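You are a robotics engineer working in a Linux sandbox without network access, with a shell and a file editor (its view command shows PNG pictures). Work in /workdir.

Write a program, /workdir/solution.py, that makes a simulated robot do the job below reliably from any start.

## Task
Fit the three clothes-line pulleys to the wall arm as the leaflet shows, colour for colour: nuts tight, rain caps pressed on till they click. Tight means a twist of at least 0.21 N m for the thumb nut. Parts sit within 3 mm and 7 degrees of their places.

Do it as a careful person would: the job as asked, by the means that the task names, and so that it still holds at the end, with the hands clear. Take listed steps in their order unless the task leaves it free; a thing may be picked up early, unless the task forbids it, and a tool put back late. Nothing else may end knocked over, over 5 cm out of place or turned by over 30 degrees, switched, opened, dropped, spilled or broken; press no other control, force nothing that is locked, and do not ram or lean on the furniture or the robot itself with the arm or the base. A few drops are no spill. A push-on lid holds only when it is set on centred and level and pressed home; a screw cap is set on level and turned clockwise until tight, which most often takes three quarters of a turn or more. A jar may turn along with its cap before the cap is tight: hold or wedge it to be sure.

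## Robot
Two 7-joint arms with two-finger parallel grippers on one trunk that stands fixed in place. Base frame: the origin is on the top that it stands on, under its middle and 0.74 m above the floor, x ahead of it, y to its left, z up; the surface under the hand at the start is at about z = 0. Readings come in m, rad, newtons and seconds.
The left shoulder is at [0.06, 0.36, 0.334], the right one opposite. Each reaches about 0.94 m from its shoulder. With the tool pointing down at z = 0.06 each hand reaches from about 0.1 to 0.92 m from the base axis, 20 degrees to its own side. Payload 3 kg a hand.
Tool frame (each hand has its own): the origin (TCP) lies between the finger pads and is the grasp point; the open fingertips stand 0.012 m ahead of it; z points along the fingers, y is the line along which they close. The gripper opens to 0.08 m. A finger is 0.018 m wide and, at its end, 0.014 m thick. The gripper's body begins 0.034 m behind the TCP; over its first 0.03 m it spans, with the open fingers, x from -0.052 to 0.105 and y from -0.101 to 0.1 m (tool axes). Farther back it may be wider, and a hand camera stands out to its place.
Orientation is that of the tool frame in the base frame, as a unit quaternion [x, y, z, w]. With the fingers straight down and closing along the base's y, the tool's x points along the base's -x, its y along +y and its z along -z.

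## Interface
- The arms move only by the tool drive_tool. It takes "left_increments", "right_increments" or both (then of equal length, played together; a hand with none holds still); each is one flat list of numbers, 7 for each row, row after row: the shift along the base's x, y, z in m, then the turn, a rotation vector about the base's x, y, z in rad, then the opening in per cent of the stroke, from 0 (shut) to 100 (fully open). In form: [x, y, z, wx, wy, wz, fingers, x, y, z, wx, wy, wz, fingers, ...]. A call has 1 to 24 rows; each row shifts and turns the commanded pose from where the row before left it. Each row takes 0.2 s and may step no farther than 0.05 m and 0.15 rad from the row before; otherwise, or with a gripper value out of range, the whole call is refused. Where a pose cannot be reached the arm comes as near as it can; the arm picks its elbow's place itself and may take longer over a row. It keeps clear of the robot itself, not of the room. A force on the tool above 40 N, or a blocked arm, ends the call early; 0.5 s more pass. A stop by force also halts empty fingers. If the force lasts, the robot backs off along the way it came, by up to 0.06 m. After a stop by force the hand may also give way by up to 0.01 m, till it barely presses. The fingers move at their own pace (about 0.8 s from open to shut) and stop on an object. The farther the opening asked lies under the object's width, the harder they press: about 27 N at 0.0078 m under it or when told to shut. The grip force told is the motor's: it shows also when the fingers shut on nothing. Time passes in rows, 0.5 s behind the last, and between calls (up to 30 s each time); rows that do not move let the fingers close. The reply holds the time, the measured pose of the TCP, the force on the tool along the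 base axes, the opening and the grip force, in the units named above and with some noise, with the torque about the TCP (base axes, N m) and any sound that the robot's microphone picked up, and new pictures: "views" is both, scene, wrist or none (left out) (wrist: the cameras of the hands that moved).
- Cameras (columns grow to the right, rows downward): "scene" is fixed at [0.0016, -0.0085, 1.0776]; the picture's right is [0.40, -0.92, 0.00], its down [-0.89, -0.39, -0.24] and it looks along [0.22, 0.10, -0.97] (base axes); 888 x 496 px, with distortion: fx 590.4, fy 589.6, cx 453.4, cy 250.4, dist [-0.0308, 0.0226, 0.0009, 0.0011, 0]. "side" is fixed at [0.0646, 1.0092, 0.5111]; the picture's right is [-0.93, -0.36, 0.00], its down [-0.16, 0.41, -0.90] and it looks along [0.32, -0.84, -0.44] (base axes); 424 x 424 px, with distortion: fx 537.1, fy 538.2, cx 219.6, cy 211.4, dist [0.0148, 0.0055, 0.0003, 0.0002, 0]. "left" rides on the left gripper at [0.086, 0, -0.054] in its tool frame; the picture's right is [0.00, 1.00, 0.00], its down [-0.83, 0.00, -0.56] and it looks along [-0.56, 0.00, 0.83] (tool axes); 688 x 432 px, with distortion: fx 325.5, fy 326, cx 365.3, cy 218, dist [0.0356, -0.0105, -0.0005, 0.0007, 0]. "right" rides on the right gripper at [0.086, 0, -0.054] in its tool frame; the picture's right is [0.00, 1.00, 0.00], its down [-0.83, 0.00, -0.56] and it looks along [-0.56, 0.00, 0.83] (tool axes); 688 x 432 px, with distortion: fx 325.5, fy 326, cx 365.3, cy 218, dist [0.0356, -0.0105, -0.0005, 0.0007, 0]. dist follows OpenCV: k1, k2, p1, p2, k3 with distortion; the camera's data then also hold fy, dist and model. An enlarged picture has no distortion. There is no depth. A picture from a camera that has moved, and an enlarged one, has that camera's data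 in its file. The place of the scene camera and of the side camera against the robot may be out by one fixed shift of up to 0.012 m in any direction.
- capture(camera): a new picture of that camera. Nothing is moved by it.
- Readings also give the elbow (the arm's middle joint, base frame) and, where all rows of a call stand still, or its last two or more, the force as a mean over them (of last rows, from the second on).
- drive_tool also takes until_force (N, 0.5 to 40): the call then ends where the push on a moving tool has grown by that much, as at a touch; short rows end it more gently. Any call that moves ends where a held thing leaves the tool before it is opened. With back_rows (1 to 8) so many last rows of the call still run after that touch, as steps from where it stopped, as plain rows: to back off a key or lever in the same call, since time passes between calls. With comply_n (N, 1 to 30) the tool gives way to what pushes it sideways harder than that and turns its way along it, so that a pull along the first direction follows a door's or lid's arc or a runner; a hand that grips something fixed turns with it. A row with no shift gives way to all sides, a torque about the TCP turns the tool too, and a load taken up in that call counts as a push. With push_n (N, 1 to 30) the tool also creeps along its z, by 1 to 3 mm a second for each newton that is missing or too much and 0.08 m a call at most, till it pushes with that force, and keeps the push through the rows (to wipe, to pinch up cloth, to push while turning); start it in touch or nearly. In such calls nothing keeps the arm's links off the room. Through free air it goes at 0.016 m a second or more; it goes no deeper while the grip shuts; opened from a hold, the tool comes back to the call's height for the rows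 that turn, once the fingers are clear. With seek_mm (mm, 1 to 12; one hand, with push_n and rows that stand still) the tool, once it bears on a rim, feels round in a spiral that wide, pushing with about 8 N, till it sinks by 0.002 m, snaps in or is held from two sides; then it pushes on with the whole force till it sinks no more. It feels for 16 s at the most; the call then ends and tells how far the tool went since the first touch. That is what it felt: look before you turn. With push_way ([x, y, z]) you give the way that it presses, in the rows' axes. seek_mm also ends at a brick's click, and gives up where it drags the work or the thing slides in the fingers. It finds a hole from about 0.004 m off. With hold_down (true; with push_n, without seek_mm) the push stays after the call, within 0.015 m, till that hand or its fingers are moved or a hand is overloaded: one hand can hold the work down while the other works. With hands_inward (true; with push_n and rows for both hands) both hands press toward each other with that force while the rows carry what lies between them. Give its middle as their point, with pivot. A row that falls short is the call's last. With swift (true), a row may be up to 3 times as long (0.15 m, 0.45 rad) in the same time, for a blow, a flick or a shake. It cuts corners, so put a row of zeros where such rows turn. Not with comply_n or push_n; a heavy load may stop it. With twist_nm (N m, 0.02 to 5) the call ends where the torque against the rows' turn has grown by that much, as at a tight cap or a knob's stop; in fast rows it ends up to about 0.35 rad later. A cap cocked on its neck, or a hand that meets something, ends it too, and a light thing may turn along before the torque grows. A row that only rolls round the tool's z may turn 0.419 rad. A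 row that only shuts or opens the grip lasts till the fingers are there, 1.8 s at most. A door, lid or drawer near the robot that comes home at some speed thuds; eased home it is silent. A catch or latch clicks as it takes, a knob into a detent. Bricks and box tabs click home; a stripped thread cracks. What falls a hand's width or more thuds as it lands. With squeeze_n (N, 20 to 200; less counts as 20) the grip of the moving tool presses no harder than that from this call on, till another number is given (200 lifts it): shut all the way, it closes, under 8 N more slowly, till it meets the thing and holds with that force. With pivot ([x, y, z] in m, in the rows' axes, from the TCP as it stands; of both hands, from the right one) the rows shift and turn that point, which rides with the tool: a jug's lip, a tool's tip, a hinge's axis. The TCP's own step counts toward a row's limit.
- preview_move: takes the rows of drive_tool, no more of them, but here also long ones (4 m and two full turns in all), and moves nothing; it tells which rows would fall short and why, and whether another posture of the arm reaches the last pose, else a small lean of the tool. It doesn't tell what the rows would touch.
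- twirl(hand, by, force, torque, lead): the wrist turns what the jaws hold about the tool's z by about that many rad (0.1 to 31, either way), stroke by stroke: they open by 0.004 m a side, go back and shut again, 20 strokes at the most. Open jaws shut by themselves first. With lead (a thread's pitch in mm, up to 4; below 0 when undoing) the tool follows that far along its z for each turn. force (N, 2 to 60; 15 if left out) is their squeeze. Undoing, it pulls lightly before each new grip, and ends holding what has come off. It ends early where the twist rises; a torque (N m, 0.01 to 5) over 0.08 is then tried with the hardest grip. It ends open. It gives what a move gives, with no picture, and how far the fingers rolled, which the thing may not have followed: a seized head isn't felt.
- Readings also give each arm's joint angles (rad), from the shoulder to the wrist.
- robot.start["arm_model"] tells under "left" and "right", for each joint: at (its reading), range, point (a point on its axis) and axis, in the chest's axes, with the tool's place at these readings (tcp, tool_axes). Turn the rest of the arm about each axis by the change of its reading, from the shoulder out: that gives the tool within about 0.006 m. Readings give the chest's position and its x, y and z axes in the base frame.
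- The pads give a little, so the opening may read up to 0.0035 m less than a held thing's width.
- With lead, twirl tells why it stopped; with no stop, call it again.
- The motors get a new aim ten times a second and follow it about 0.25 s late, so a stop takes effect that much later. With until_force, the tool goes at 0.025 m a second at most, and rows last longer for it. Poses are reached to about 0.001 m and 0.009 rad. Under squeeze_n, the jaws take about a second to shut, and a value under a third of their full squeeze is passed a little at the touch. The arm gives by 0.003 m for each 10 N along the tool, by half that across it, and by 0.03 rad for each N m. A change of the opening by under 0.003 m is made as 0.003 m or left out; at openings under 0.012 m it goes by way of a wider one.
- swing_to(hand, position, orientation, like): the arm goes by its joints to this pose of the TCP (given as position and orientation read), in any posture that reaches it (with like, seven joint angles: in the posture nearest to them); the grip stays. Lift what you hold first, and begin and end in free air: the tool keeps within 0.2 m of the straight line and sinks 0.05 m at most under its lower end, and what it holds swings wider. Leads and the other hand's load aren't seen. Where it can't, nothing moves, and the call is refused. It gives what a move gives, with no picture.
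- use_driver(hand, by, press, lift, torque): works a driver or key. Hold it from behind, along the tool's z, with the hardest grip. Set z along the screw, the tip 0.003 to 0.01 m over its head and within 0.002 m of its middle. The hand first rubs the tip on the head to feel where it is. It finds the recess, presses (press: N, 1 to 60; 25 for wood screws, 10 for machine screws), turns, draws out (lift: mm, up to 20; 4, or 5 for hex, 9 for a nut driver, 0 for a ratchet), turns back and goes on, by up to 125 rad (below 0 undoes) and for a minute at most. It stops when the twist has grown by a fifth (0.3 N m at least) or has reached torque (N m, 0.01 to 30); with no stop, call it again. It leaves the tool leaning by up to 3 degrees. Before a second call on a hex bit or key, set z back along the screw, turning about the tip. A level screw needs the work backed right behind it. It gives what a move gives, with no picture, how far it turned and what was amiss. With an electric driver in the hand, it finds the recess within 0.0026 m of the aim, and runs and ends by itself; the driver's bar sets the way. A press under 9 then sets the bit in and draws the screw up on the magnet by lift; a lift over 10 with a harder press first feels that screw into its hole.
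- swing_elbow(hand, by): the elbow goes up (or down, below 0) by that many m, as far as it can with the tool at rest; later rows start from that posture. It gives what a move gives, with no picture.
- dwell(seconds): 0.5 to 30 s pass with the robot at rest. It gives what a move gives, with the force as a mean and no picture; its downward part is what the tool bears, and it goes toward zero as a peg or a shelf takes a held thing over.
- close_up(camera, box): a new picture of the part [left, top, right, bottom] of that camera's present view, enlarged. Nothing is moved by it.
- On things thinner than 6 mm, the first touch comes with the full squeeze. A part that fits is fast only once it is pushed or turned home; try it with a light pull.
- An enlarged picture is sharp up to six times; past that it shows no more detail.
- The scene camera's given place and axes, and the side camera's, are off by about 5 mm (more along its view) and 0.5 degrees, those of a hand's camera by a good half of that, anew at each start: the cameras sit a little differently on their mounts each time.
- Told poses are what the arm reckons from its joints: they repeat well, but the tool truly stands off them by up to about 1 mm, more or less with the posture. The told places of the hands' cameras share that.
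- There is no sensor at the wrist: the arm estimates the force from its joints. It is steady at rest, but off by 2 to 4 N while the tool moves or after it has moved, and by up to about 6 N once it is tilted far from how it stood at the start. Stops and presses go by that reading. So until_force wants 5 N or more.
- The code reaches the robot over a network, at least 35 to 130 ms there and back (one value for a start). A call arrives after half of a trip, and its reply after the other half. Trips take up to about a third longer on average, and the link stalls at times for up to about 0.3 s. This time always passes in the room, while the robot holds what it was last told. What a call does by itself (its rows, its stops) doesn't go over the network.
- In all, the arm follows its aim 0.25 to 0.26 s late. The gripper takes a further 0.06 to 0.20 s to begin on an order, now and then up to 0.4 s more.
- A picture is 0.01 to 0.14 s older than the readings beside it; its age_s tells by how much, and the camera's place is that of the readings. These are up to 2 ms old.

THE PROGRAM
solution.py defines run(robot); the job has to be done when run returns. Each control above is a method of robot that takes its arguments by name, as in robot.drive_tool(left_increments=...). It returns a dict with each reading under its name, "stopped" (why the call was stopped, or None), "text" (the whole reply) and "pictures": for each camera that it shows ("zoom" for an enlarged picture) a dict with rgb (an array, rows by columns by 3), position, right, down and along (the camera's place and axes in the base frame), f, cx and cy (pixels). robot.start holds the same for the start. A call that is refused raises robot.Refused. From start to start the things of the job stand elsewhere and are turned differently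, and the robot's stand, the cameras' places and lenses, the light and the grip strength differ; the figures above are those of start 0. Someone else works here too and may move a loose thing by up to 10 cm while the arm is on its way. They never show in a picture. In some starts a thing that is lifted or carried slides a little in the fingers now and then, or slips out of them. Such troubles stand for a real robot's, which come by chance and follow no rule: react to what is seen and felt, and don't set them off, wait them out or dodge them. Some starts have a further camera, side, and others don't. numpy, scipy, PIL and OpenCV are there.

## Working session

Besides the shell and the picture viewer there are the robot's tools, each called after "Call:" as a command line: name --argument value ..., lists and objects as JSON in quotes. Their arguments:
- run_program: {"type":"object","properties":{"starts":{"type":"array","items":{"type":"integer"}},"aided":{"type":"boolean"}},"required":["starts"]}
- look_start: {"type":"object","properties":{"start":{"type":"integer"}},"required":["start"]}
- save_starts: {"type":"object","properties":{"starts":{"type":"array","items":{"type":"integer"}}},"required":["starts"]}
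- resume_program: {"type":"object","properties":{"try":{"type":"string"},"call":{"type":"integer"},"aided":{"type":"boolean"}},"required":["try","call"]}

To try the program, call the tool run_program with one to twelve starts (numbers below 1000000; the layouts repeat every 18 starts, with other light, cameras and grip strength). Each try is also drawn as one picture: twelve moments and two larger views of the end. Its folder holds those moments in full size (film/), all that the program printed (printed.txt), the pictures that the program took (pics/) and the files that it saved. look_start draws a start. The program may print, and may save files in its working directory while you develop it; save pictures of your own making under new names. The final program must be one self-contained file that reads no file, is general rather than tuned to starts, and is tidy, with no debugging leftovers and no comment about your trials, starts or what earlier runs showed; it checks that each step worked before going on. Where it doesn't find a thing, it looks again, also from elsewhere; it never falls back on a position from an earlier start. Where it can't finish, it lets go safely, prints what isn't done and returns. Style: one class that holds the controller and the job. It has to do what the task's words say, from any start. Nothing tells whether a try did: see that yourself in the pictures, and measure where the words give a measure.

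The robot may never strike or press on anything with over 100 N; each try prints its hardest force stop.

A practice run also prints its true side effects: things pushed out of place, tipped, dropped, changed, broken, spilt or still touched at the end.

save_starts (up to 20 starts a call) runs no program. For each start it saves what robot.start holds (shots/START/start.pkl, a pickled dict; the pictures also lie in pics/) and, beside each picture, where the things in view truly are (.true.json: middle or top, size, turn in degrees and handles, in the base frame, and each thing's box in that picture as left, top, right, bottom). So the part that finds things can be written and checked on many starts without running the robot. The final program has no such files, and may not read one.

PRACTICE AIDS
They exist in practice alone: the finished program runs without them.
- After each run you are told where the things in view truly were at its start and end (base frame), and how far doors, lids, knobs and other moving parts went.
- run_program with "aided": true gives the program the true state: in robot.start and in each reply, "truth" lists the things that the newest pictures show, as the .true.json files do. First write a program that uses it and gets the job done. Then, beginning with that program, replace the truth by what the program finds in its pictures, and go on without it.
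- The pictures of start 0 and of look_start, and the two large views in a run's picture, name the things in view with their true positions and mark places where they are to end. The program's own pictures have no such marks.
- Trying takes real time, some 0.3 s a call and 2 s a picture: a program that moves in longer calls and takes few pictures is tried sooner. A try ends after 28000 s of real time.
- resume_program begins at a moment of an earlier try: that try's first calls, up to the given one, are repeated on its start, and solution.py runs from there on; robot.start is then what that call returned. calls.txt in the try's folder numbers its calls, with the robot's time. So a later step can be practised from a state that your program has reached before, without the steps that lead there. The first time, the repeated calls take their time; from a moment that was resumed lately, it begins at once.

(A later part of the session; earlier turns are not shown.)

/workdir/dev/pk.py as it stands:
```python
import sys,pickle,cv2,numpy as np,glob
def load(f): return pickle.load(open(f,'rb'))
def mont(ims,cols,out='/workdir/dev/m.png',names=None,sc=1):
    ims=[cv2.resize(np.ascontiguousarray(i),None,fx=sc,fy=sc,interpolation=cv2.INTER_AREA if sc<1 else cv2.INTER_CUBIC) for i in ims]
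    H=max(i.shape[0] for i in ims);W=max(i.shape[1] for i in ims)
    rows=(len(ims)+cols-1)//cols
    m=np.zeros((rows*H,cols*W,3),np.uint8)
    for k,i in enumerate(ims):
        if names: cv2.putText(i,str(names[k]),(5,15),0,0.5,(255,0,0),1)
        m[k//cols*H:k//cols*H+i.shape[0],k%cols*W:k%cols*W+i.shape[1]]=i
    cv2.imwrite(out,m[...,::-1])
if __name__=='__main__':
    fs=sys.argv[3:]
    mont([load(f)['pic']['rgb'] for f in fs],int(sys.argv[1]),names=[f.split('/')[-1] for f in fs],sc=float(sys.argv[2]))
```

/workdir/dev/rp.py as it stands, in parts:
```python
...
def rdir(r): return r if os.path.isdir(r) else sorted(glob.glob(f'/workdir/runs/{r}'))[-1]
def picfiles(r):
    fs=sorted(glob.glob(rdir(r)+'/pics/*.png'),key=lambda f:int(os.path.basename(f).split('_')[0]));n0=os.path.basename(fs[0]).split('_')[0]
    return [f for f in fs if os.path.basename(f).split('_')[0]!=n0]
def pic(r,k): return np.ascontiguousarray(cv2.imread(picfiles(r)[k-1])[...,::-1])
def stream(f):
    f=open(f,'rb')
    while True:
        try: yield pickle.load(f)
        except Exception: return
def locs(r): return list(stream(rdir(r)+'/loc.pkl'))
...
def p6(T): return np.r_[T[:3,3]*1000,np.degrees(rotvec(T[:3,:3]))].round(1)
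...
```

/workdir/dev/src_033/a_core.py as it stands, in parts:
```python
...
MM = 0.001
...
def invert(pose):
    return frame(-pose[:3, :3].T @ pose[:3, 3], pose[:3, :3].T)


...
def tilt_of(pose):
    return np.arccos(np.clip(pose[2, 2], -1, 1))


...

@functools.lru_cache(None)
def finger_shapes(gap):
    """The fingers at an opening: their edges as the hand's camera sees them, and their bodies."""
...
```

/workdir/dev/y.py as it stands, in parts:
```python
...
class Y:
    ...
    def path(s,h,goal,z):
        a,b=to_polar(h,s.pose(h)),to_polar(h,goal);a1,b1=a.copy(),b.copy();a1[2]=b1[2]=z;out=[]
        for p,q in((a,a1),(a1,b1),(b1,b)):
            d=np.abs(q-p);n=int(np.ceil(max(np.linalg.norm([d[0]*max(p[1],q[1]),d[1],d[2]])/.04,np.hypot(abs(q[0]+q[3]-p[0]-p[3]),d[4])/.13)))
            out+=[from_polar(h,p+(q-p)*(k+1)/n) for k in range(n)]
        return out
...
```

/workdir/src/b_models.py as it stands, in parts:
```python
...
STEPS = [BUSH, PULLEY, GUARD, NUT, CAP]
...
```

```bash
cd /workdir; cut -c1-200 runs/034_start58/log.txt | head -24; python3 dev/rp.py 034_start58 L2 L3 P3 P1
```

```text
> make_fast (line guard, 2) [881/1]
> see_on_stud (right, line guard, 2) [881/1]
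   #1 t380 r n2 d[0. 0. 0.] w0.00 g100  -> [344.7 -65.  115. ] F [-0.6, 0.5, -1.0] Tz -0.28 gap 80.0 0.1  
   #2 close_up [219, 247, 513, 432] P1 
   #3 capture  P2 
     locate measure_arm [341.6  34.6  -1.3   0.   -0.  -88.8] share 0.69 L1
     locate see_on_stud [344.9 -65.3  11.4   0.   -0.6 -88.5] share 0.67 L2
< see_on_stud [ 0.   1.2 12.6  0.4 -0.4  0.3]
> put_again (line guard, 2, [ 0.   1.2 12.6  0.4 -0.4  0.3]) [886/2]
> choose (line guard, (.), (2)) [886/2]
   #4 preview every row is in reach
< choose plan(right line guard None stud 2 polar [ 46. 410.  43. -44.  -0.])
> pick (plan(right line guard None stud 2 polar [ 46. 410.  43. -44.  -0.])) [888/3]
   #5 t385 r n11 d[ -0.1  -0.6 -31.9] w-0.00 g100  -> [344.4 -65.2  82.8] F [-0.1, 0.6, 0.0] Tz 0.02 gap 80.0 0.1  
   #6 close_up [226, 159, 509, 336] P3 
     locate pick [341.7 -65.3  12.2  -0.   -0.   91.5] share 0.32 L3
Traceback (most recent call last):
  File "solution.py", line 1430, in run
    globals().get('experiment', PulleyFitter.run)(f)
    ~~~~~~~~~~~~~~~~~~~~~~~~~~~~~~~~~~~~~~~~~~~~~^^^
  File "solution.py", line 1435, in experiment
    f.make_fast(GUARD,2);f.begun=None;f.unclear=[];print([len(s) for s in f.stacks])
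    ~~~~~~~~~~~^^^^^^^^^
  File "solution.py", line 1390, in gTraceback (most recent call last):
  File "/workdir/dev/rp.py", line 38, in <module>
    for v in views(r,L): ims.append(draw(v,L['shape'],L['r'][0],others=others_of(L)));names.append('%s %s %.2f'%(a,L['who'],L['r'][1]))
             ~~~~~^^^^^
  File "/workdir/dev/rp.py", line 21, in views
    v=make_view(dict(w['meta'],rgb=pic(r,w['k'])));v.pose=w['pose'];v.screens=w['screens'];o.append(v)
                                   ~~~^^^^^^^^^^
  File "/workdir/dev/rp.py", line 11, in pic
    def pic(r,k): return np.ascontiguousarray(cv2.imread(picfiles(r)[k-1])[...,::-1])
                                                         ~~~~~~~~~~~^^^^^
IndexError: list index out of range
```

View /workdir/dev/m.png

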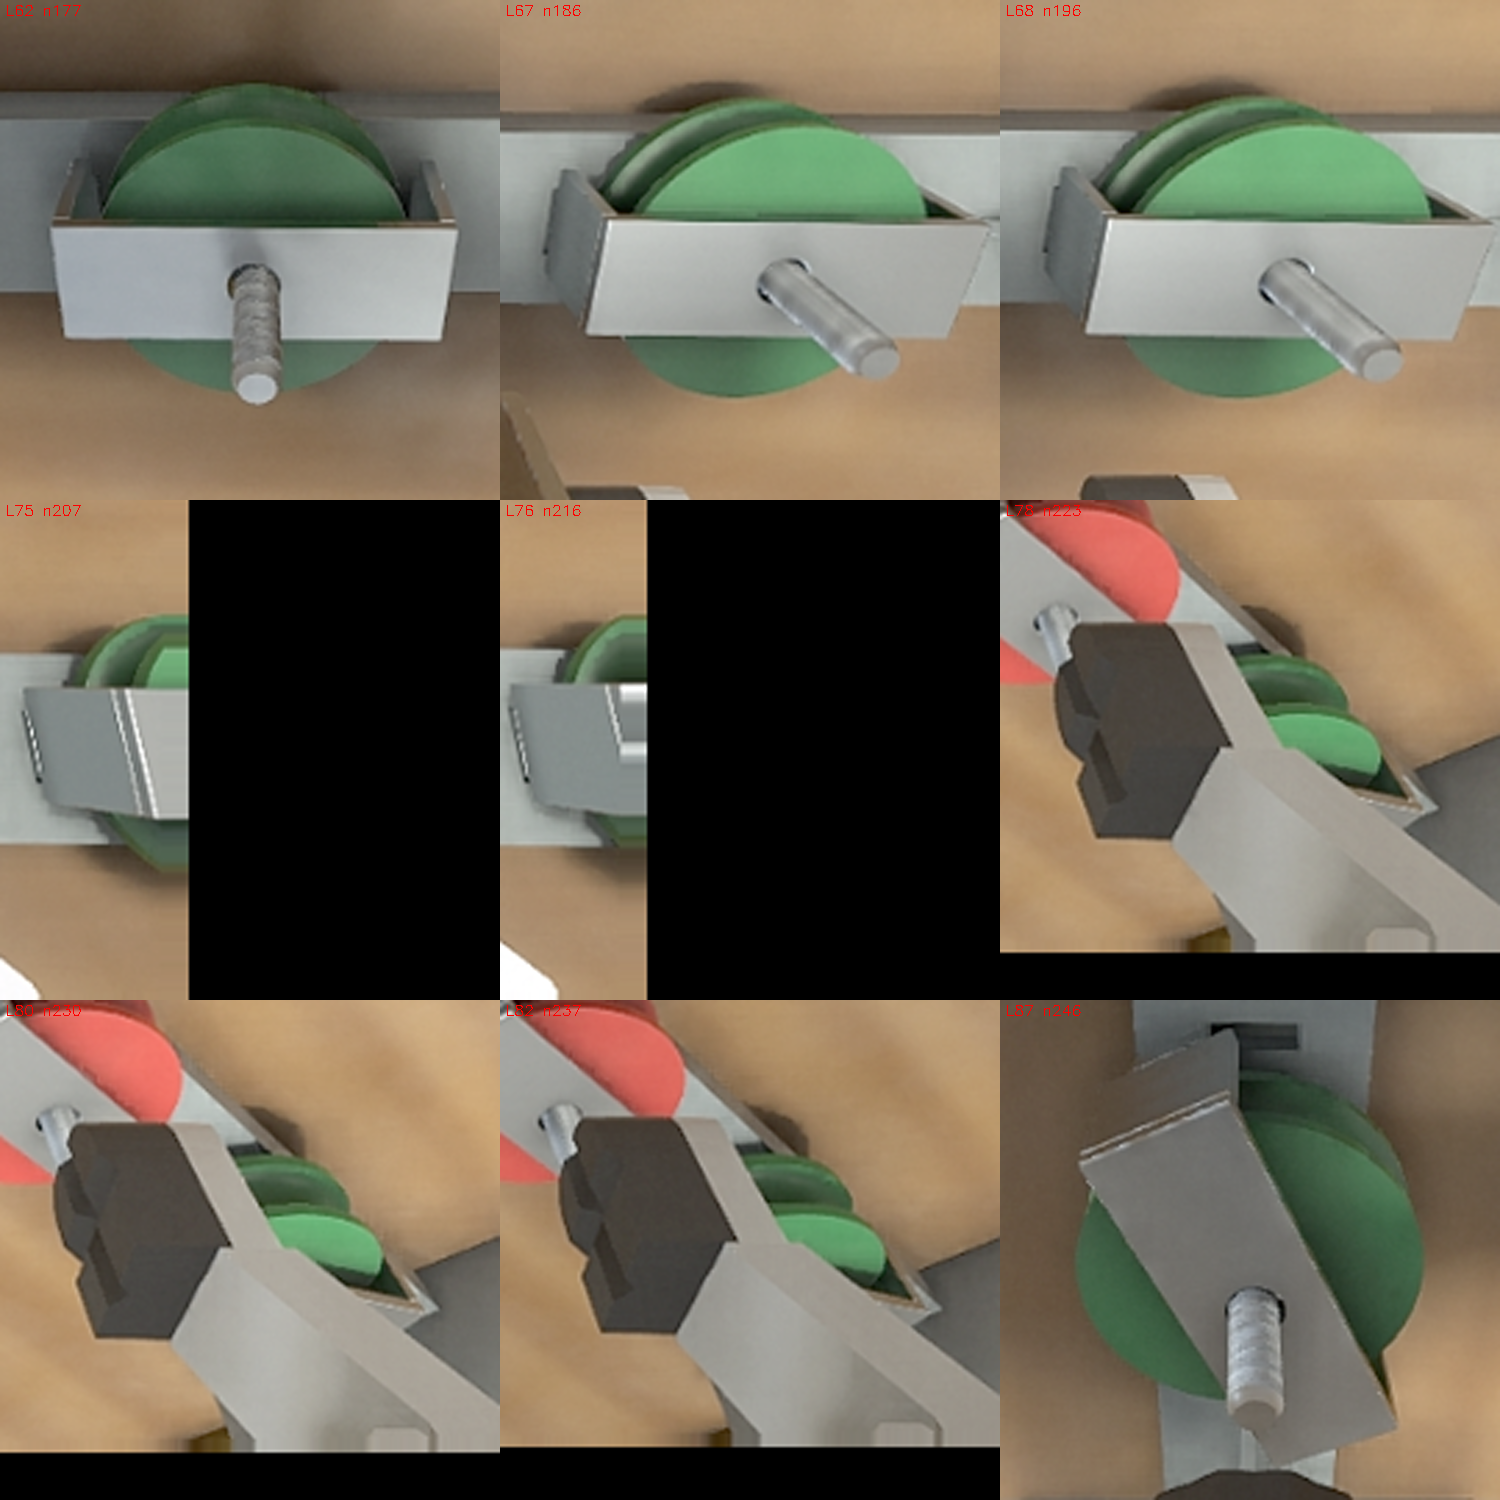

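```bash
cd /workdir; python3 - <<'E'
p='dev/rp.py'; s=open(p).read()
s=s.replace("    return [f for f in fs if os.path.basename(f).split('_')[0]!=n0]","    n=sum(len(d.get('pictures',{})) for i,_,_,d in stream(rdir(r)+'/rec.pkl') if i>0)\n    return fs[len(fs)-n:]").replace("def picfiles(r):","@functools.lru_cache(None)\ndef picfiles(r):")
open(p,'w').write(s)
E
python3 dev/rp.py 033_start58 L71 L72 L73 P68 034_start58 L2 L3
```

```text
(no output)
```

View /workdir/dev/m.png

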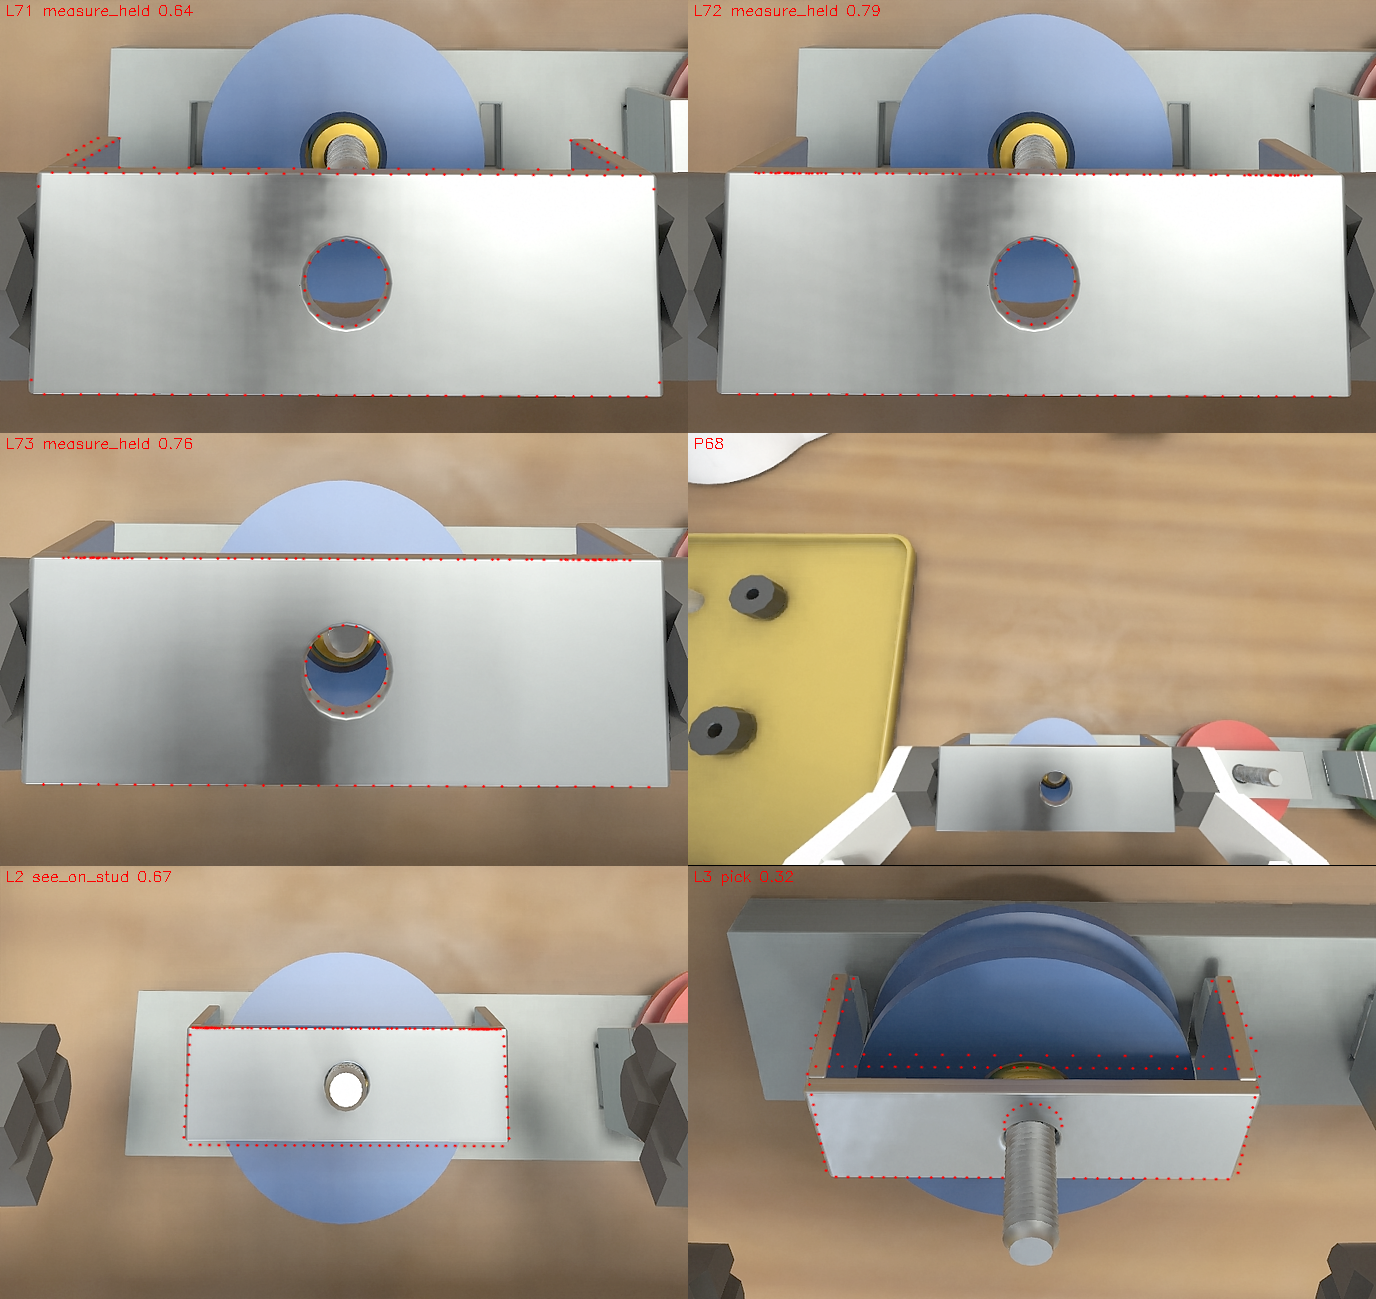

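```bash
cd /workdir; cat > /tmp/e.py <<'E'
import sys;sys.path.insert(0,'/workdir/dev')
from rp import *
names={len(k.shape.points):k.name for k in STEPS}
import collections
sh=collections.defaultdict(list)
for r in sorted(glob.glob('/workdir/runs/03[0-3]_start*')+glob.glob('/workdir/runs/027_start*')):
  A=[L for L in locs(r) if L['who']=='measure_held']
  for a,b in zip(A,A[1:]):
    if b['i']!=a['i']+1 or max(b['half'])<=max(a['half']): continue
    n=names.get(len(a['shape'].points),'?');d=invert(a['r'][0])@b['r'][0];e=invert(a['poses'][0])@a['r'][0];e2=invert(a['poses'][0])@b['r'][0]
    sh[n].append(a['r'][1])
    if (np.linalg.norm(d[:3,3])>1.2*MM or tilt_of(d)>.04) and b['r'][1]>a['r'][1]-.05 or a['r'][1]<.5:
        print(r[-11:],n,a['i'],'%.2f %.2f'%(a['r'][1],b['r'][1]),p6(e),p6(e2))
for n,v in sh.items(): print(n,len(v),np.percentile(v,[0,5,10,25,50,90]))
E
python3 /tmp/e.py
```

```text
027_start36 axle bush 22 0.74 0.74 [-0.   0.6 -0.8 -0.2  0.1 -0. ] [-0.   0.6 -0.8 -0.2  0.1 -0. ]
027_start36 axle bush 28 0.86 0.97 [ 0.1  0.4 -0.   0.2  0.1  0. ] [ 0.1 13.3  7.8 35.8  0.   0. ]
027_start36 axle bush 31 0.44 0.75 [-0.1  0.5  0.2  1.3  0.2  0. ] [ -0.1 -14.8   1.5 -35.5   0.1  -0.1]
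027_start36 axle bush 34 0.91 0.89 [ 0.   0.  -0.3 -0.2 -0.1  0. ] [ 0.   0.  -0.3 -0.2 -0.1  0. ]
027_start36 axle bush 37 0.89 0.91 [ 0.  0.  0. -0. -0. -0.] [ 0.  12.1  5.9 32.6 -0.   0.1]
027_start36 pulley 43 0.79 0.79 [ 0.1  0.7 -0.6 -0.2  0.  -0. ] [ 0.1  0.7 -0.6 -0.2  0.  -0. ]
027_start36 pulley 51 0.74 0.74 [-0.   0.4 -0.5 -0.3  0.5 -0. ] [-0.   0.4 -0.5 -0.3  0.5 -0. ]
027_start36 pulley 63 0.84 0.84 [ 0.   0.9 -1.3  0.8  0.5  0. ] [ 0.   0.9 -1.3  0.8  0.5  0. ]
027_start36 line guard 71 0.55 0.55 [ 0.1  0.9 -0.4 -0.2  0.1 -0.1] [ 0.1  0.9 -0.4 -0.2  0.1 -0. ]
027_start36 line guard 77 0.67 0.67 [ 0.   1.1 -0.9  0.1  0.  -0.2] [ 0.   1.1 -0.9  0.1  0.  -0.2]
027_start36 line guard 83 0.74 0.74 [-0.2  0.5 -0.6 -0.9  0.6  0.2] [-0.2  0.5 -0.6 -0.9  0.6  0.2]
027_start36 thumb nut 97 0.66 0.66 [-0.   0.7 -1.1 -0.   0.2  0. ] [-0.   0.7 -1.1 -0.   0.2  0. ]
027_start36 thumb nut 105 0.67 0.67 [-0.   0.5 -1.   0.2  0.2  0.1] [-0.   0.5 -1.   0.2  0.2  0.2]
027_start36 rain cap 113 0.48 0.48 [ 0.1  0.2 -0.7 -0.6  0.1 -0. ] [ 0.1  0.3 -0.7 -0.6  0.  -0. ]
027_start36 rain cap 119 0.61 0.61 [ 0.1  0.3 -0.2 -0.  -0.   0. ] [ 0.1  0.3 -0.2 -0.  -0.   0. ]
027_start36 rain cap 129 0.94 0.94 [-0.   0.6  0.1  0.   0.1  0. ] [-0.   0.6  0.2  0.   0.1  0. ]
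027_start37 axle bush 16 0.74 0.73 [ 0.1 -0.4 -1.1 -0.3 -0.1  0. ] [ 0.1 -0.7  0.1  0.2 -0.2  0. ]
027_start37 axle bush 22 0.82 0.82 [ 0.  -0.2 -0.9 -0.2 -0.   0. ] [ 0.  -0.2 -1.  -0.3 -0.1 -0. ]
027_start37 axle bush 28 0.82 0.87 [ 0.  -0.6 -0.1 -0.   0.  -0. ] [ 0.  -0.6  0.   0.  -0.   0. ]
027_start37 pulley 36 0.81 0.81 [ 0.  -1.2 -0.5 -0.2 -0.1  0. ] [ 0.  -1.2 -0.5 -0.2 -0.1  0. ]
027_start37 pulley 44 0.71 0.71 [-0.1 -0.2 -1.  -0.2  0.2 -0. ] [-0.1 -0.2 -1.  -0.2  0.2 -0. ]
027_start37 pulley 58 0.64 0.62 [ 0.1  0.  -1.4  0.2  0.1  0. ] [ 0.1  0.1 -1.5  0.3  0.   0. ]
027_start37 line guard 66 0.64 0.64 [-0.2  1.8 -0.8 -0.1  0.4  0.5] [-0.2  1.8 -0.8 -0.1  0.4  0.5]
027_start37 line guard 72 0.69 0.69 [-0.2  1.6 -0.9  0.3  0.3  0.5] [-0.2  1.6 -0.9  0.3  0.3  0.5]
027_start37 line guard 78 0.73 0.73 [-0.2  1.4 -1.1  0.3  0.2  0.1] [-0.2  1.4 -1.1  0.3  0.2  0.1]
027_start37 thumb nut 84 0.77 0.77 [-0.1  0.1 -1.2 -0.   0.1 -0.1] [-0.1  0.2 -1.3  0.   0.1 -0.2]
027_start37 thumb nut 92 0.70 0.73 [-0.1  0.2 -0.9 -0.1  0.2 -0.3] [-0.1  0.8 -1.3  0.4  0.2  0.5]
027_start37 thumb nut 95 0.71 0.71 [-0.   0.2 -0.1  0.5 -0.1 -0.1] [-0.   0.3 -0.1  0.6 -0.1 -0.2]
027_start37 thumb nut 98 0.64 0.64 [ 0.   0.1 -0.1  0.  -0.1  0.2] [ 0.   0.3 -0.2  0.2 -0.2  0. ]
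027_start37 thumb nut 101 0.77 0.77 [ 0.   0.1 -0.1  0.1 -0.  -0.2] [ 0.   0.1 -0.1  0.1 -0.  -0.2]
027_start37 thumb nut 109 0.66 0.66 [-0.1 -0.2 -0.9 -0.2 -0.1  0.4] [-0.1 -0.2 -0.9 -0.2 -0.1  0.4]
027_start37 thumb nut 112 0.63 0.64 [0.  0.  0.  0.2 0.  0.2] [ 0.   0.  -0.   0.3 -0.   0.2]
027_start37 rain cap 128 0.65 0.65 [-0.1  1.3 -2.  -1.2 -0.   0. ] [-0.1  1.2 -1.9 -1.3  0.1  0. ]
027_start37 rain cap 134 0.93 0.93 [-0.2  0.4  0.2  0.   0.1  0. ] [-0.2  0.4  0.2  0.   0.1  0. ]
027_start38 axle bush 16 0.91 0.91 [ 0.1  0.9 -0.8  0.2 -0.1 -0. ] [ 0.1  0.9 -0.8  0.2 -0.1 -0. ]
027_start38 axle bush 22 0.85 0.85 [ 0.   0.7 -0.6  0.2 -0.  -0. ] [ 0.   0.7 -0.6  0.2 -0.  -0. ]
027_start38 axle bush 31 0.94 0.94 [ 0.1  0.9 -0.3  0.3 -0.1 -0. ] [ 0.1  0.9 -0.3  0.3 -0.1 -0. ]
027_start38 pulley 37 0.83 0.83 [-0.   1.2 -0.2 -0.7  0.2 -0. ] [-0.   1.2 -0.2 -0.8  0.2  0. ]
027_start38 pulley 45 0.86 0.86 [ 0.1  0.5 -1.7 -0.1 -0.2  0. ] [ 0.1  0.5 -1.7 -0.1 -0.2  0. ]
027_start38 pulley 53 0.80 0.80 [ 0.   1.2 -0.9 -0.   0.3  0. ] [ 0.   1.2 -0.9 -0.   0.3  0. ]
027_start38 line guard 61 0.28 0.66 [-1.3 -2.4 -2.   1.8 -0.4 -0.7] [ 0.1  0.5 -5.4 -0.  -0.  -0. ]
027_start38 line guard 64 0.74 0.74 [-0.2 -0.1 -0.1 -0.4  0.6  0.6] [-0.2 -0.1 -0.1 -0.4  0.6  0.6]
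027_start38 line guard 70 0.73 0.71 [-0.2  0.5 -0.6 -0.1  0.6  0.6] [-0.2  0.5 -0.6 -0.1  0.6  0.6]
027_start38 line guard 79 0.73 0.73 [-0.1  0.7 -0.9  0.7  0.3 -0.2] [-0.1  0.7 -0.9  0.7  0.3 -0.2]
027_start38 thumb nut 85 0.73 0.77 [ 0.   0.1 -0.5 -0.1  0.5 -0.7] [ 0.   0.4 -0.7  0.1  0.5 -0.8]
027_start38 thumb nut 99 0.77 0.77 [ 0.   0.5 -0.2 -0.4  0.2  0.4] [ 0.   0.5 -0.2 -0.4  0.2  0.4]
027_start38 thumb nut 102 0.71 0.71 [ 0.   0.2 -0.1 -0.5 -0.   0.8] [ 0.   0.2 -0.1 -0.5 -0.   0.8]
027_start38 thumb nut 110 0.71 0.71 [ 0.1  0.  -0.7 -0.   0.   0.2] [ 0.1  0.  -0.7 -0.   0.   0.2]
027_start38 rain cap 124 0.73 0.71 [ 0.1  0.9 -0.8 -0.4  0.1 -0. ] [ 0.1  1.2 -1.1 -0.6  0.  -0. ]
027_start38 rain cap 134 0.84 0.84 [-0.  -0.2  0.  -0.3  0.1 -0. ] [-0.  -0.2  0.  -0.3  0.1 -0. ]
027_start40 axle bush 17 0.92 0.92 [ 0.   0.2 -1.2 -0.2 -0.2 -0. ] [ 0.   0.2 -1.2 -0.2 -0.2  0. ]
027_start40 axle bush 23 0.73 0.78 [ 0.   0.3 -0.8 -0.   0.2 -0. ] [ 0.   0.3 -0.5  0.4 -0.   0. ]
027_start40 axle bush 29 0.82 0.79 [ 0.1  0.7 -0.1  0.3 -0.1 -0. ] [ 0.1  0.6  0.   0.4 -0.1 -0. ]
027_start40 pulley 38 0.74 0.74 [-0.1  0.6 -0.6  0.1  0.   0. ] [-0.1  0.6 -0.6  0.1  0.   0. ]
027_start40 pulley 46 0.75 0.75 [ 0.   0.4 -0.6 -0.5 -0.2  0. ] [ 0.   0.4 -0.6 -0.5 -0.2  0. ]
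027_start40 pulley 54 0.83 0.83 [-0.   0.4 -1.  -2.2 -0.   0. ] [-0.   0.5 -1.1 -2.  -0.   0. ]
027_start40 line guard 62 0.55 0.55 [-0.1  0.3 -0.5  0.2  0.3 -0.3] [-0.1  0.3 -0.5  0.2  0.3 -0.3]
027_start40 line guard 68 0.79 0.79 [-0.2  0.6 -1.   0.2  0.5  0.1] [-0.2  0.6 -1.   0.2  0.5  0.1]
027_start40 thumb nut 80 0.84 0.84 [-0.   0.2 -0.6 -0.   0.4 -0.2] [-0.   0.2 -0.6 -0.   0.4 -0.2]
027_start40 thumb nut 88 0.65 0.65 [-0.1 -0.8 -0.4  0.2 -0.   0.3] [-0.1 -0.8 -0.5  0.3 -0.   0.2]
027_start40 thumb nut 91 0.71 0.71 [-0.  -0.1  0.1 -0.3 -0.   0. ] [-0.   0.  -0.  -0.1 -0.  -0. ]
027_start40 thumb nut 94 0.67 0.68 [ 0.  -0.1  0.1 -0.2  0.1 -0.1] [-0.  -0.4  0.4 -1.   0.1 -0.3]
027_start40 thumb nut 102 0.76 0.76 [-0.1 -1.  -0.3 -0.5 -0.   0.5] [-0.1 -1.  -0.3 -0.5 -0.   0.5]
027_start40 thumb nut 105 0.75 0.75 [ 0.   0.  -0.   0.1 -0.1 -0.2] [ 0.   0.  -0.   0.1 -0.1 -0.2]
027_start40 thumb nut 108 0.71 0.71 [-0.  -0.2  0.1 -0.9  0.1  0.1] [-0.  -0.2  0.1 -0.9  0.1  0.2]
027_start40 rain cap 116 0.71 0.72 [-0.1  1.1 -0.7 -0.6  0.1 -0. ] [ 12.5  -2.    3.9 -10.7   0.   -0. ]
027_start40 rain cap 122 0.93 0.93 [-0.2  0.3  0.  -0.2  0.1 -0. ] [-0.2  0.3  0.  -0.2  0.1 -0. ]
027_start40 rain cap 128 0.89 0.89 [-0.1 -0.1 -0.3 -0.4 -0.2  0. ] [-0.1 -0.1 -0.3 -0.4 -0.2  0. ]
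027_start41 axle bush 16 0.87 0.86 [-0.  -0.2 -0.5 -0.3  0.1 -0. ] [-0.  -0.2 -0.5 -0.3  0.1 -0. ]
027_start41 axle bush 22 0.82 0.82 [ 0.   0.3 -1.2 -0.2  0.1 -0. ] [ 0.   0.3 -1.2 -0.2  0.1 -0. ]
027_start41 axle bush 40 0.83 0.85 [ 0.1  1.  -0.4  0.  -0.2 -0. ] [ 0.  14.   7.4 36.   0.1  0. ]
027_start41 pulley 46 0.86 0.86 [ 0.1  0.2 -0.2 -0.3 -0.1  0. ] [ 0.1  0.2 -0.2 -0.3 -0.1 -0. ]
027_start41 pulley 54 0.51 0.56 [ 0.   0.8 -0.6  2.5  0.2  0. ] [-0.1  0.8  0.2  2.9  0.5  0. ]
027_start41 pulley 57 0.55 0.57 [-0.3  0.2  0.6  0.9  0.6  0. ] [ 0.   2.3 -0.3  7.   0.   0. ]
027_start41 pulley 65 0.84 0.84 [ 0.   0.5 -1.   0.3  0.3  0. ] [ 0.   0.5 -1.   0.3  0.3  0. ]
027_start41 line guard 73 0.63 0.63 [ 0.   2.1 -0.7  0.3  0.1 -0.5] [ 0.   2.1 -0.7  0.3  0.1 -0.5]
027_start41 line guard 79 0.75 0.73 [ 0.1  1.2 -0.4  0.1 -0.1 -0.6] [ 0.1  1.2 -0.4  0.1 -0.1 -0.6]
027_start41 line guard 85 0.79 0.79 [ 0.   1.9 -0.4  0.4  0.2  0.3] [ 0.   1.9 -0.4  0.4  0.2  0.3]
027_start41 thumb nut 91 0.66 0.65 [ 0.1  1.2 -0.9 -0.1  0.3 -0.5] [ 0.1  1.2 -0.9 -0.   0.3 -0.3]
027_start41 thumb nut 99 0.73 0.73 [ 0.1  1.4 -0.9 -0.  -0.1 -0.2] [ 0.1  1.4 -1.   0.  -0.1 -0.2]
027_start43 axle bush 16 0.76 0.76 [ 0.   0.1 -1.4 -0.1  0.   0. ] [ 0.   0.1 -1.4 -0.1  0.   0. ]
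027_start43 axle bush 22 0.73 0.83 [-0.   0.6 -1.2 -0.1  0.1 -0. ] [-0.   0.1  0.9  0.7  0.2 -0. ]
027_start43 axle bush 28 0.70 0.72 [ 0.1  0.7 -0.  -0.1  0.1 -0. ] [-0.1  0.9  4.5  0.8  0.1 -0. ]
027_start43 pulley 36 0.82 0.82 [ 0.   0.1 -0.8 -0.4  0.3 -0. ] [ 0.   0.1 -0.8 -0.4  0.3 -0. ]
027_start43 pulley 44 0.80 0.80 [-0.1  1.  -1.1  0.8  0.5  0. ] [-0.1  1.  -1.1  0.8  0.5  0. ]
027_start43 pulley 52 0.86 0.86 [ 0.   0.8 -1.7 -0.2 -0.   0. ] [ 0.   0.8 -1.6 -0.2 -0.   0. ]
027_start43 line guard 63 0.75 0.75 [-0.  -0.6 -0.6  0.3 -0.1 -0. ] [-0.  -0.6 -0.6  0.3 -0.1 -0. ]
027_start43 line guard 66 0.73 0.69 [-0.  -0.1  0.  -0.  -0.  -0.4] [-0.1 -0.1 -0.  -0.   0.3  0.1]
027_start43 line guard 69 0.72 0.72 [ 0.  -0.   0.1 -0.1  0.1  0.2] [ 0.  -0.   0.1 -0.1  0.1  0.2]
027_start43 line guard 75 0.77 0.77 [-0.1  0.7 -1.2 -0.4  0.5  0.5] [-0.1  0.7 -1.2 -0.4  0.5  0.5]
027_start45 axle bush 16 0.87 0.87 [ 0.  -0.4 -1.1  0.1  0.2  0. ] [ 0.  -0.4 -1.   0.2  0.2 -0. ]
027_start45 axle bush 22 0.83 0.83 [ 0.   0.2 -0.9 -0.2  0.2 -0. ] [ 0.   0.2 -0.9 -0.2  0.2 -0. ]
027_start45 axle bush 28 0.90 0.97 [-0.1  0.7 -0.7  0.3  0.4  0. ] [ 0.1 12.7  5.6 32.6 -0.  -0. ]
027_start45 pulley 34 0.86 0.85 [ 0.   0.3 -0.6 -0.5  0.3 -0. ] [ 0.   0.3 -0.6 -0.5  0.2 -0. ]
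027_start45 pulley 43 0.77 0.77 [ 0.1 -0.  -1.1 -0.2  0.3 -0. ] [ 0.1 -0.  -1.1 -0.2  0.3 -0. ]
027_start45 pulley 49 0.84 0.82 [ 0.1  0.4 -0.8  0.2  0.4  0. ] [ 0.1  0.4 -0.8  0.2  0.4  0. ]
027_start45 line guard 55 0.66 0.66 [-0.2  1.5 -0.8  0.1  0.5  0.4] [-0.2  1.5 -0.8  0.1  0.5  0.4]
027_start45 line guard 61 0.70 0.70 [-0.1  1.4 -0.7  0.1  0.2  0.6] [-0.1  1.4 -0.7  0.1  0.2  0.6]
027_start45 line guard 67 0.62 0.62 [ 0.1  1.3 -0.7 -1.  -0.2 -0.3] [ 0.1  1.3 -0.7 -1.  -0.2 -0.3]
027_start45 thumb nut 73 0.69 0.69 [ 0.   0.8 -0.4 -0.1  0.1  0.1] [ 0.   0.9 -0.5  0.   0.1  0.1]
027_start45 thumb nut 81 0.70 0.70 [-0.   1.2 -0.6 -0.   0.  -0.7] [-0.   1.4 -0.7  0.1  0.  -0.8]
027_start45 thumb nut 84 0.72 0.72 [0.1 0.1 0.  0.6 0.  0.4] [ 0.1 -0.   0.1  0.5  0.1  0.4]
027_start45 thumb nut 90 0.63 0.63 [ 0.   0.7  0.1 -0.6  0.   0. ] [ 0.   0.7  0.1 -0.6  0.   0. ]
027_start46 axle bush 16 0.94 0.94 [ 0.1  0.1 -0.8 -0.3  0.  -0. ] [ 0.   0.1 -0.8 -0.3  0.  -0. ]
027_start46 axle bush 22 0.90 0.90 [ 0.1 -0.3 -0.2 -0.1 -0.   0. ] [ 0.1 -0.3 -0.2 -0.1 -0.   0. ]
027_start46 axle bush 28 0.98 0.98 [ 0.1  1.2 -0.3  0.4  0.2  0. ] [ 0.1  1.2 -0.3  0.4  0.2  0. ]
027_start46 pulley 34 0.75 0.75 [ 0.1 -0.3 -1.2 -0.3  0.  -0. ] [ 0.1 -0.2 -1.2 -0.3  0.  -0. ]
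027_start46 pulley 42 0.85 0.85 [ 0.1  0.2 -0.3 -0.   0.1 -0. ] [ 0.1  0.2 -0.3 -0.   0.1 -0. ]
027_start46 pulley 50 0.94 0.94 [ 0.1  0.1 -0.1 -0.1  0.  -0. ] [ 0.1  0.2 -0.1  0.4  0.2 -0. ]
027_start46 line guard 62 0.62 0.62 [ 0.1  1.3 -0.6  0.2  0.2  0.5] [ 0.1  1.3 -0.6  0.2  0.2  0.5]
027_start46 line guard 65 0.66 0.66 [-0.   0.1  0.   0.1  0.1 -0. ] [-0.   0.1  0.   0.1  0.1 -0. ]
027_start46 line guard 71 0.77 0.77 [-0.1  0.9 -1.5 -0.4  0.3 -0.1] [-0.1  0.9 -1.5 -0.4  0.3 -0.1]
027_start46 line guard 77 0.58 0.58 [ 0.1  1.  -1.4  0.4  0.  -0.2] [-0.1 14.1 -5.3 20.9  0.4 -0.2]
027_start46 thumb nut 83 0.89 0.89 [ 0.1 -0.5 -1.3  0.1  0.  -8.6] [ 0.1 -0.5 -1.3  0.1  0.  -8.6]
027_start46 thumb nut 86 0.79 0.79 [-0.1 -0.  -0.  -0.3  0.1 -3.4] [-0.1  0.2 -0.1 -0.2  0.3 -3.2]
027_start46 thumb nut 89 0.78 0.78 [-0.  -0.1  0.  -0.9  0.1 -0.2] [-0.1 -0.  -0.  -0.9  0.3  0. ]
027_start46 thumb nut 97 0.80 0.80 [ 0.1  0.  -0.7  0.3 -0.  -0.2] [ 0.1  0.  -0.7  0.3 -0.  -0.2]
027_start46 thumb nut 105 0.74 0.73 [ 0.1  0.9 -1.   2.  -0.   0.3] [ 0.1  0.9 -1.   2.1 -0.   0.2]
027_start46 rain cap 113 0.54 0.54 [ 0.2 -0.  -0.2 -0.3 -0.   0. ] [ 0.1  0.  -0.2 -0.3  0.  -0. ]
027_start46 rain cap 116 0.64 0.64 [ 0.  -0.2  0.  -0.7  0.  -0. ] [ 0.  -0.1 -0.  -0.7  0.  -0. ]
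027_start46 rain cap 119 0.63 0.63 [ 0.   0.  -0.  -0.1 -0.   0. ] [-0.   0.1 -0.  -0.1 -0.   0. ]
027_start46 rain cap 125 0.94 0.94 [ 0.1  0.4  0.1  0.3 -0.1 -0. ] [ 0.1  0.4  0.2  0.3 -0.1 -0. ]
027_start46 rain cap 136 0.89 0.84 [ 0.1 -0.3  0.5  0.3 -0.3 -0. ] [0.  1.6 0.2 8.1 0.  0. ]
027_start46 rain cap 139 0.78 0.78 [ 0.  -0.   0.5  0.2  0.1  0. ] [ 0.  -0.   0.5  0.2  0.1  0. ]
027_start46 rain cap 142 0.82 0.85 [-0.  -0.   0.7  0.4  0.1  0. ] [ 0.   2.3  1.2 10.7 -0.  -0. ]
027_start46 rain cap 145 0.62 0.70 [-0.1 -0.1  0.6  0.1  0.1 -0. ] [-0.1 -0.1  0.3 -0.2  0.1 -0. ]
027_start47 axle bush 16 0.84 0.84 [ 0.1  0.2 -1.2 -0.2 -0.  -0. ] [ 0.1  0.2 -1.3 -0.2 -0.1  0. ]
027_start47 axle bush 22 0.81 0.81 [-0.   0.5 -1.  -0.2  0.   0. ] [-0.   0.6 -1.  -0.3  0.  -0. ]
027_start47 axle bush 28 0.88 0.92 [-0.1  0.4 -0.1  0.1  0.4  0. ] [-0.1  0.4 -0.1  0.1  0.4  0. ]
027_start47 pulley 36 0.77 0.77 [ 0.1  0.2 -0.7 -0.5 -0.   0. ] [ 0.1  0.2 -0.7 -0.5 -0.   0. ]
027_start47 pulley 44 0.75 0.75 [-0.1  1.  -1.4  1.3  0.5  0. ] [-0.1  1.  -1.4  1.3  0.5  0. ]
027_start47 pulley 55 0.90 0.88 [-0.   0.4 -0.2  0.   0.1  0. ] [-0.   0.4 -0.2  0.3  0.2 -0. ]
027_start47 line guard 63 0.68 0.68 [-0.2  0.7 -1.5  0.   0.4  0.5] [-0.2  0.7 -1.5  0.   0.4  0.5]
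027_start47 line guard 69 0.73 0.73 [-0.   1.2 -1.4  0.8 -0.  -0.2] [-0.   1.2 -1.4  0.8 -0.  -0.2]
027_start47 line guard 75 0.75 0.75 [-0.1  0.8 -0.7  0.1  0.4  0.5] [-0.1  0.8 -0.7  0.1  0.4  0.5]
027_start47 thumb nut 89 0.69 0.67 [-0.1 -0.2 -1.1 -0.3  0.3  0. ] [-0.1 -0.1 -1.2 -0.2  0.2 -0. ]
027_start47 thumb nut 92 0.55 0.56 [-0.   0.  -0.   0.2  0.   0. ] [-0.   0.1 -0.1  0.3  0.   0. ]
027_start47 thumb nut 95 0.60 0.59 [-0.  -0.2  0.1 -0.9  0.   0.1] [-0.  -0.2  0.1 -0.9  0.   0.1]
027_start47 thumb nut 103 0.75 0.77 [-0.1 -0.9 -0.8  0.1  0.2  0.3] [-0.1 -0.8 -0.8  0.1  0.2  0.2]
027_start47 rain cap 111 0.68 0.70 [ 0.   0.5 -0.9 -0.3  0.  -0. ] [ 0.1  7.  -7.6 -8.3  0.1 -0. ]
027_start47 rain cap 117 0.88 0.88 [-0.1 -0.1 -0.5 -0.3  0.3 -0. ] [-0.1 -0.1 -0.5 -0.3  0.3 -0. ]
027_start47 rain cap 123 0.88 0.88 [-0.1  0.1 -0.1 -0.6  0.2 -0. ] [-0.1  0.1 -0.1 -0.6  0.2 -0. ]
027_start49 axle bush 16 0.93 0.93 [ 0.1  0.4 -0.8  0.2 -0.2 -0. ] [ 0.1  0.4 -0.8  0.2 -0.2 -0. ]
027_start49 axle bush 22 0.88 0.88 [ 0.1  0.6 -0.5  0.3 -0.1 -0. ] [ 0.1  0.6 -0.5  0.3 -0.1 -0. ]
027_start49 axle bush 28 0.78 0.78 [ 0.1  0.6 -0.5 -0.2  0.1 -0. ] [ 0.1  0.6 -0.5 -0.2  0.1 -0. ]
027_start49 pulley 34 0.89 0.89 [-0.   0.6 -0.  -0.1  0.1 -0. ] [-0.   0.6 -0.  -0.1  0.1 -0. ]
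027_start50 axle bush 17 0.89 0.91 [-0.1  0.6 -1.1 -0.2  0.1 -0. ] [-0.1  0.6 -1.1 -0.2  0.1 -0. ]
027_start50 axle bush 23 0.86 0.86 [-0.  -0.2 -0.7  0.1 -0.1 -0. ] [-0.  -0.2 -0.7  0.1 -0.1  0. ]
027_start50 axle bush 29 0.82 0.82 [-0.1  1.2 -0.9 -0.1  0.2 -0. ] [-0.1  1.2 -0.9 -0.1  0.2 -0. ]
027_start50 pulley 41 0.79 0.79 [-0.  -1.2 -0.9  0.3 -0.2 -0. ] [-0.  -1.2 -0.9  0.3 -0.2 -0. ]
027_start50 pulley 63 0.96 0.96 [-0.  -0.1 -1.1  0.1 -0.1 -0. ] [ 0.  -0.2 -1.  -0.5 -0.2 -0. ]
027_start50 pulley 66 0.96 0.96 [-0.   0.   0.   0.1  0.   0. ] [-0.   0.1  0.   0.3  0.  -0. ]
027_start50 pulley 69 0.99 0.99 [-0. -0.  0.  0.  0.  0.] [ 0.  -0.3  0.2 -0.7 -0.1  0. ]
027_start50 pulley 72 0.99 0.99 [-0.  -0.   0.1  0.   0.   0. ] [ 0.  -0.3  0.2 -0.8 -0.1  0. ]
027_start50 pulley 75 0.99 0.99 [ 0. -0.  0.  0. -0. -0.] [ 0.  -0.3  0.3 -1.  -0.   0. ]
027_start50 pulley 78 0.96 0.97 [-0.  -0.   0.1 -0.1 -0.   0. ] [-0.  -0.4  0.3 -1.1  0.   0. ]
027_start50 pulley 81 0.96 0.97 [-0.   0.   0.   0.1  0.   0. ] [-0.  -0.4  0.3 -1.   0.   0. ]
027_start50 pulley 84 0.96 0.96 [ 0.   0.   0.   0.1 -0.  -0. ] [ 0.   0.   0.   0.1 -0.  -0. ]
027_start50 pulley 87 0.91 0.91 [-0.   0.   0.   0.1 -0.  -0. ] [ 0.   0.   0.   0.1 -0.  -0. ]
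027_start50 pulley 90 0.80 0.86 [ 0.  0.  0.  0. -0.  0.] [ 0.  -0.5  0.5 -1.4 -0.1  0. ]
027_start50 pulley 93 0.79 0.84 [ 0.   0.   0.   0.1 -0.  -0. ] [ 0.  -0.6  0.6 -1.6 -0.1  0. ]
027_start50 pulley 96 0.75 0.83 [ 0.   0.   0.   0.1 -0.  -0. ] [ 0.  -0.6  0.6 -1.7 -0.1  0. ]
027_start50 pulley 99 0.82 0.80 [ 0.  -0.   0.1  0.1 -0.  -0. ] [ 0.  -0.   0.1 -0.  -0.1  0. ]
027_start50 pulley 102 0.80 0.79 [ 0.  -0.1  0.1 -0.1 -0.   0. ] [ 0.  -0.1  0.  -0.2 -0.   0. ]
027_start50 pulley 105 0.72 0.75 [ 0.  -0.   0.1 -0.  -0.1  0. ] [ 0.  -0.  -0.  -0.1 -0.1  0. ]
027_start50 pulley 108 0.74 0.75 [-0.   0.6 -0.5  1.6  0.1  0. ] [-0.  -0.  -0.  -0.2  0.1 -0. ]
027_start50 pulley 111 0.68 0.68 [-0.1  0.2 -0.3  0.5  0.1  0. ] [-0.1  0.2 -0.3  0.6  0.1  0. ]
027_start50 pulley 114 0.68 0.65 [ 0.   0.   0.   0.1 -0.  -0. ] [ 0.   0.  -0.   0.1 -0.  -0. ]
027_start50 pulley 117 0.66 0.66 [-0.   0.   0.   0.1  0.   0. ] [-0.   0.   0.   0.1  0.   0. ]
027_start50 pulley 120 0.63 0.63 [ 0.   0.  -0.   0.1 -0.1 -0. ] [ 0.   0.  -0.   0.1 -0.1 -0. ]
027_start50 pulley 123 0.63 0.63 [-0.   0.   0.   0.1  0.   0. ] [-0.   0.   0.   0.1  0.   0. ]
027_start50 pulley 126 0.63 0.62 [-0.   0.   0.   0.2 -0.  -0. ] [-0.   0.1 -0.   0.2  0.   0. ]
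027_start50 pulley 129 0.62 0.62 [ 0.   0.   0.   0.1 -0.  -0. ] [0.  0.  0.  0.1 0.  0. ]
027_start50 pulley 132 0.62 0.62 [ 0.   0.   0.   0.1 -0.  -0. ] [-0.   0.   0.   0.1  0.   0. ]
027_start50 pulley 135 0.62 0.62 [ 0.   0.   0.   0.1 -0.  -0. ] [ 0.   0.   0.   0.1 -0.  -0. ]
027_start53 axle bush 16 0.76 0.76 [ 0.   0.6 -1.   0.1 -0.  -0. ] [ 0.   0.6 -1.1  0.  -0.  -0. ]
027_start53 axle bush 22 0.94 0.94 [ 0.1  0.4  1.1  0.8 -0.1 -0. ] [ 0.1  0.4  1.1  0.8 -0.1 -0. ]
027_start53 axle bush 28 0.90 0.90 [ 0.   0.7 -3.4  0.2  0.2  0. ] [ 0.   0.7 -3.4  0.2  0.2 -0. ]
027_start53 axle bush 31 0.82 0.82 [-0.  -0.   0.1 -0.   0.  -0. ] [-0.  -0.   0.1 -0.   0.  -0. ]
033_start43 axle bush 16 0.83 0.88 [-0.   0.1 -0.2 -0.4 -0.2  0. ] [ -0.2 -18.    8.8 -51.1   0.2  -0.1]
033_start45 axle bush 16 0.75 0.81 [ 0.1  0.8 -0.9  0.3 -0.4 -0. ] [ -0.1 -17.    8.4 -49.5   0.1  -0. ]
033_start45 axle bush 28 0.87 0.90 [ 0.1 -0.7 -0.4 -0.4 -0.2  0. ] [ -0.  -12.8   6.1 -33.    0.   -0. ]
033_start54 pulley 42 0.35 0.89 [-0.1 -2.2  0.4 -0.2 -0.   0. ] [-0.  -1.8 -4.7  4.5 -0.  -0. ]
033_start58 axle bush 29 0.83 0.86 [-0.1 -0.1  0.8 -0.5  0.2 -0. ] [ -0.  -12.4   5.6 -32.5   0.   -0. ]
033_start58 line guard 71 0.64 0.79 [-0.  -0.6 -1.1 -0.  -0.2 -0.1] [  0.2  -7.7  -4.7 -10.9  -0.2  -0.1]
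033_start58 thumb nut 112 0.49 0.52 [-0.  -0.8 -0.5 -0.1 -0.1 -0. ] [ 0.  -1.1 -0.7 -0.3 -0.2  0.2]
033_start64 axle bush 23 0.86 0.87 [-0.  -0.3 -1.1 -0.1 -0.1  0. ] [-0.   0.   0.2 -0.6 -0.1 -0. ]
033_start64 thumb nut 93 0.77 0.73 [ 0.1 -0.9 -2.1 -3.1 -0.1 -0.3] [-0.   0.2 -0.8  0.2  0.   0.2]
033_start64 thumb nut 96 0.62 0.69 [-0.1 -0.1  0.  -0.8 -0.1  0.6] [-0.1  0.9  1.3  3.2  0.1  0.5]
axle bush 76 [0.44 0.7  0.73 0.82 0.86 0.94]
pulley 92 [0.35 0.62 0.63 0.75 0.82 0.94]
line guard 73 [0.28 0.58 0.61 0.65 0.71 0.79]
thumb nut 83 [0.49 0.55 0.61 0.66 0.72 0.86]
rain cap 56 [0.48 0.54 0.56 0.65 0.75 0.94]
```

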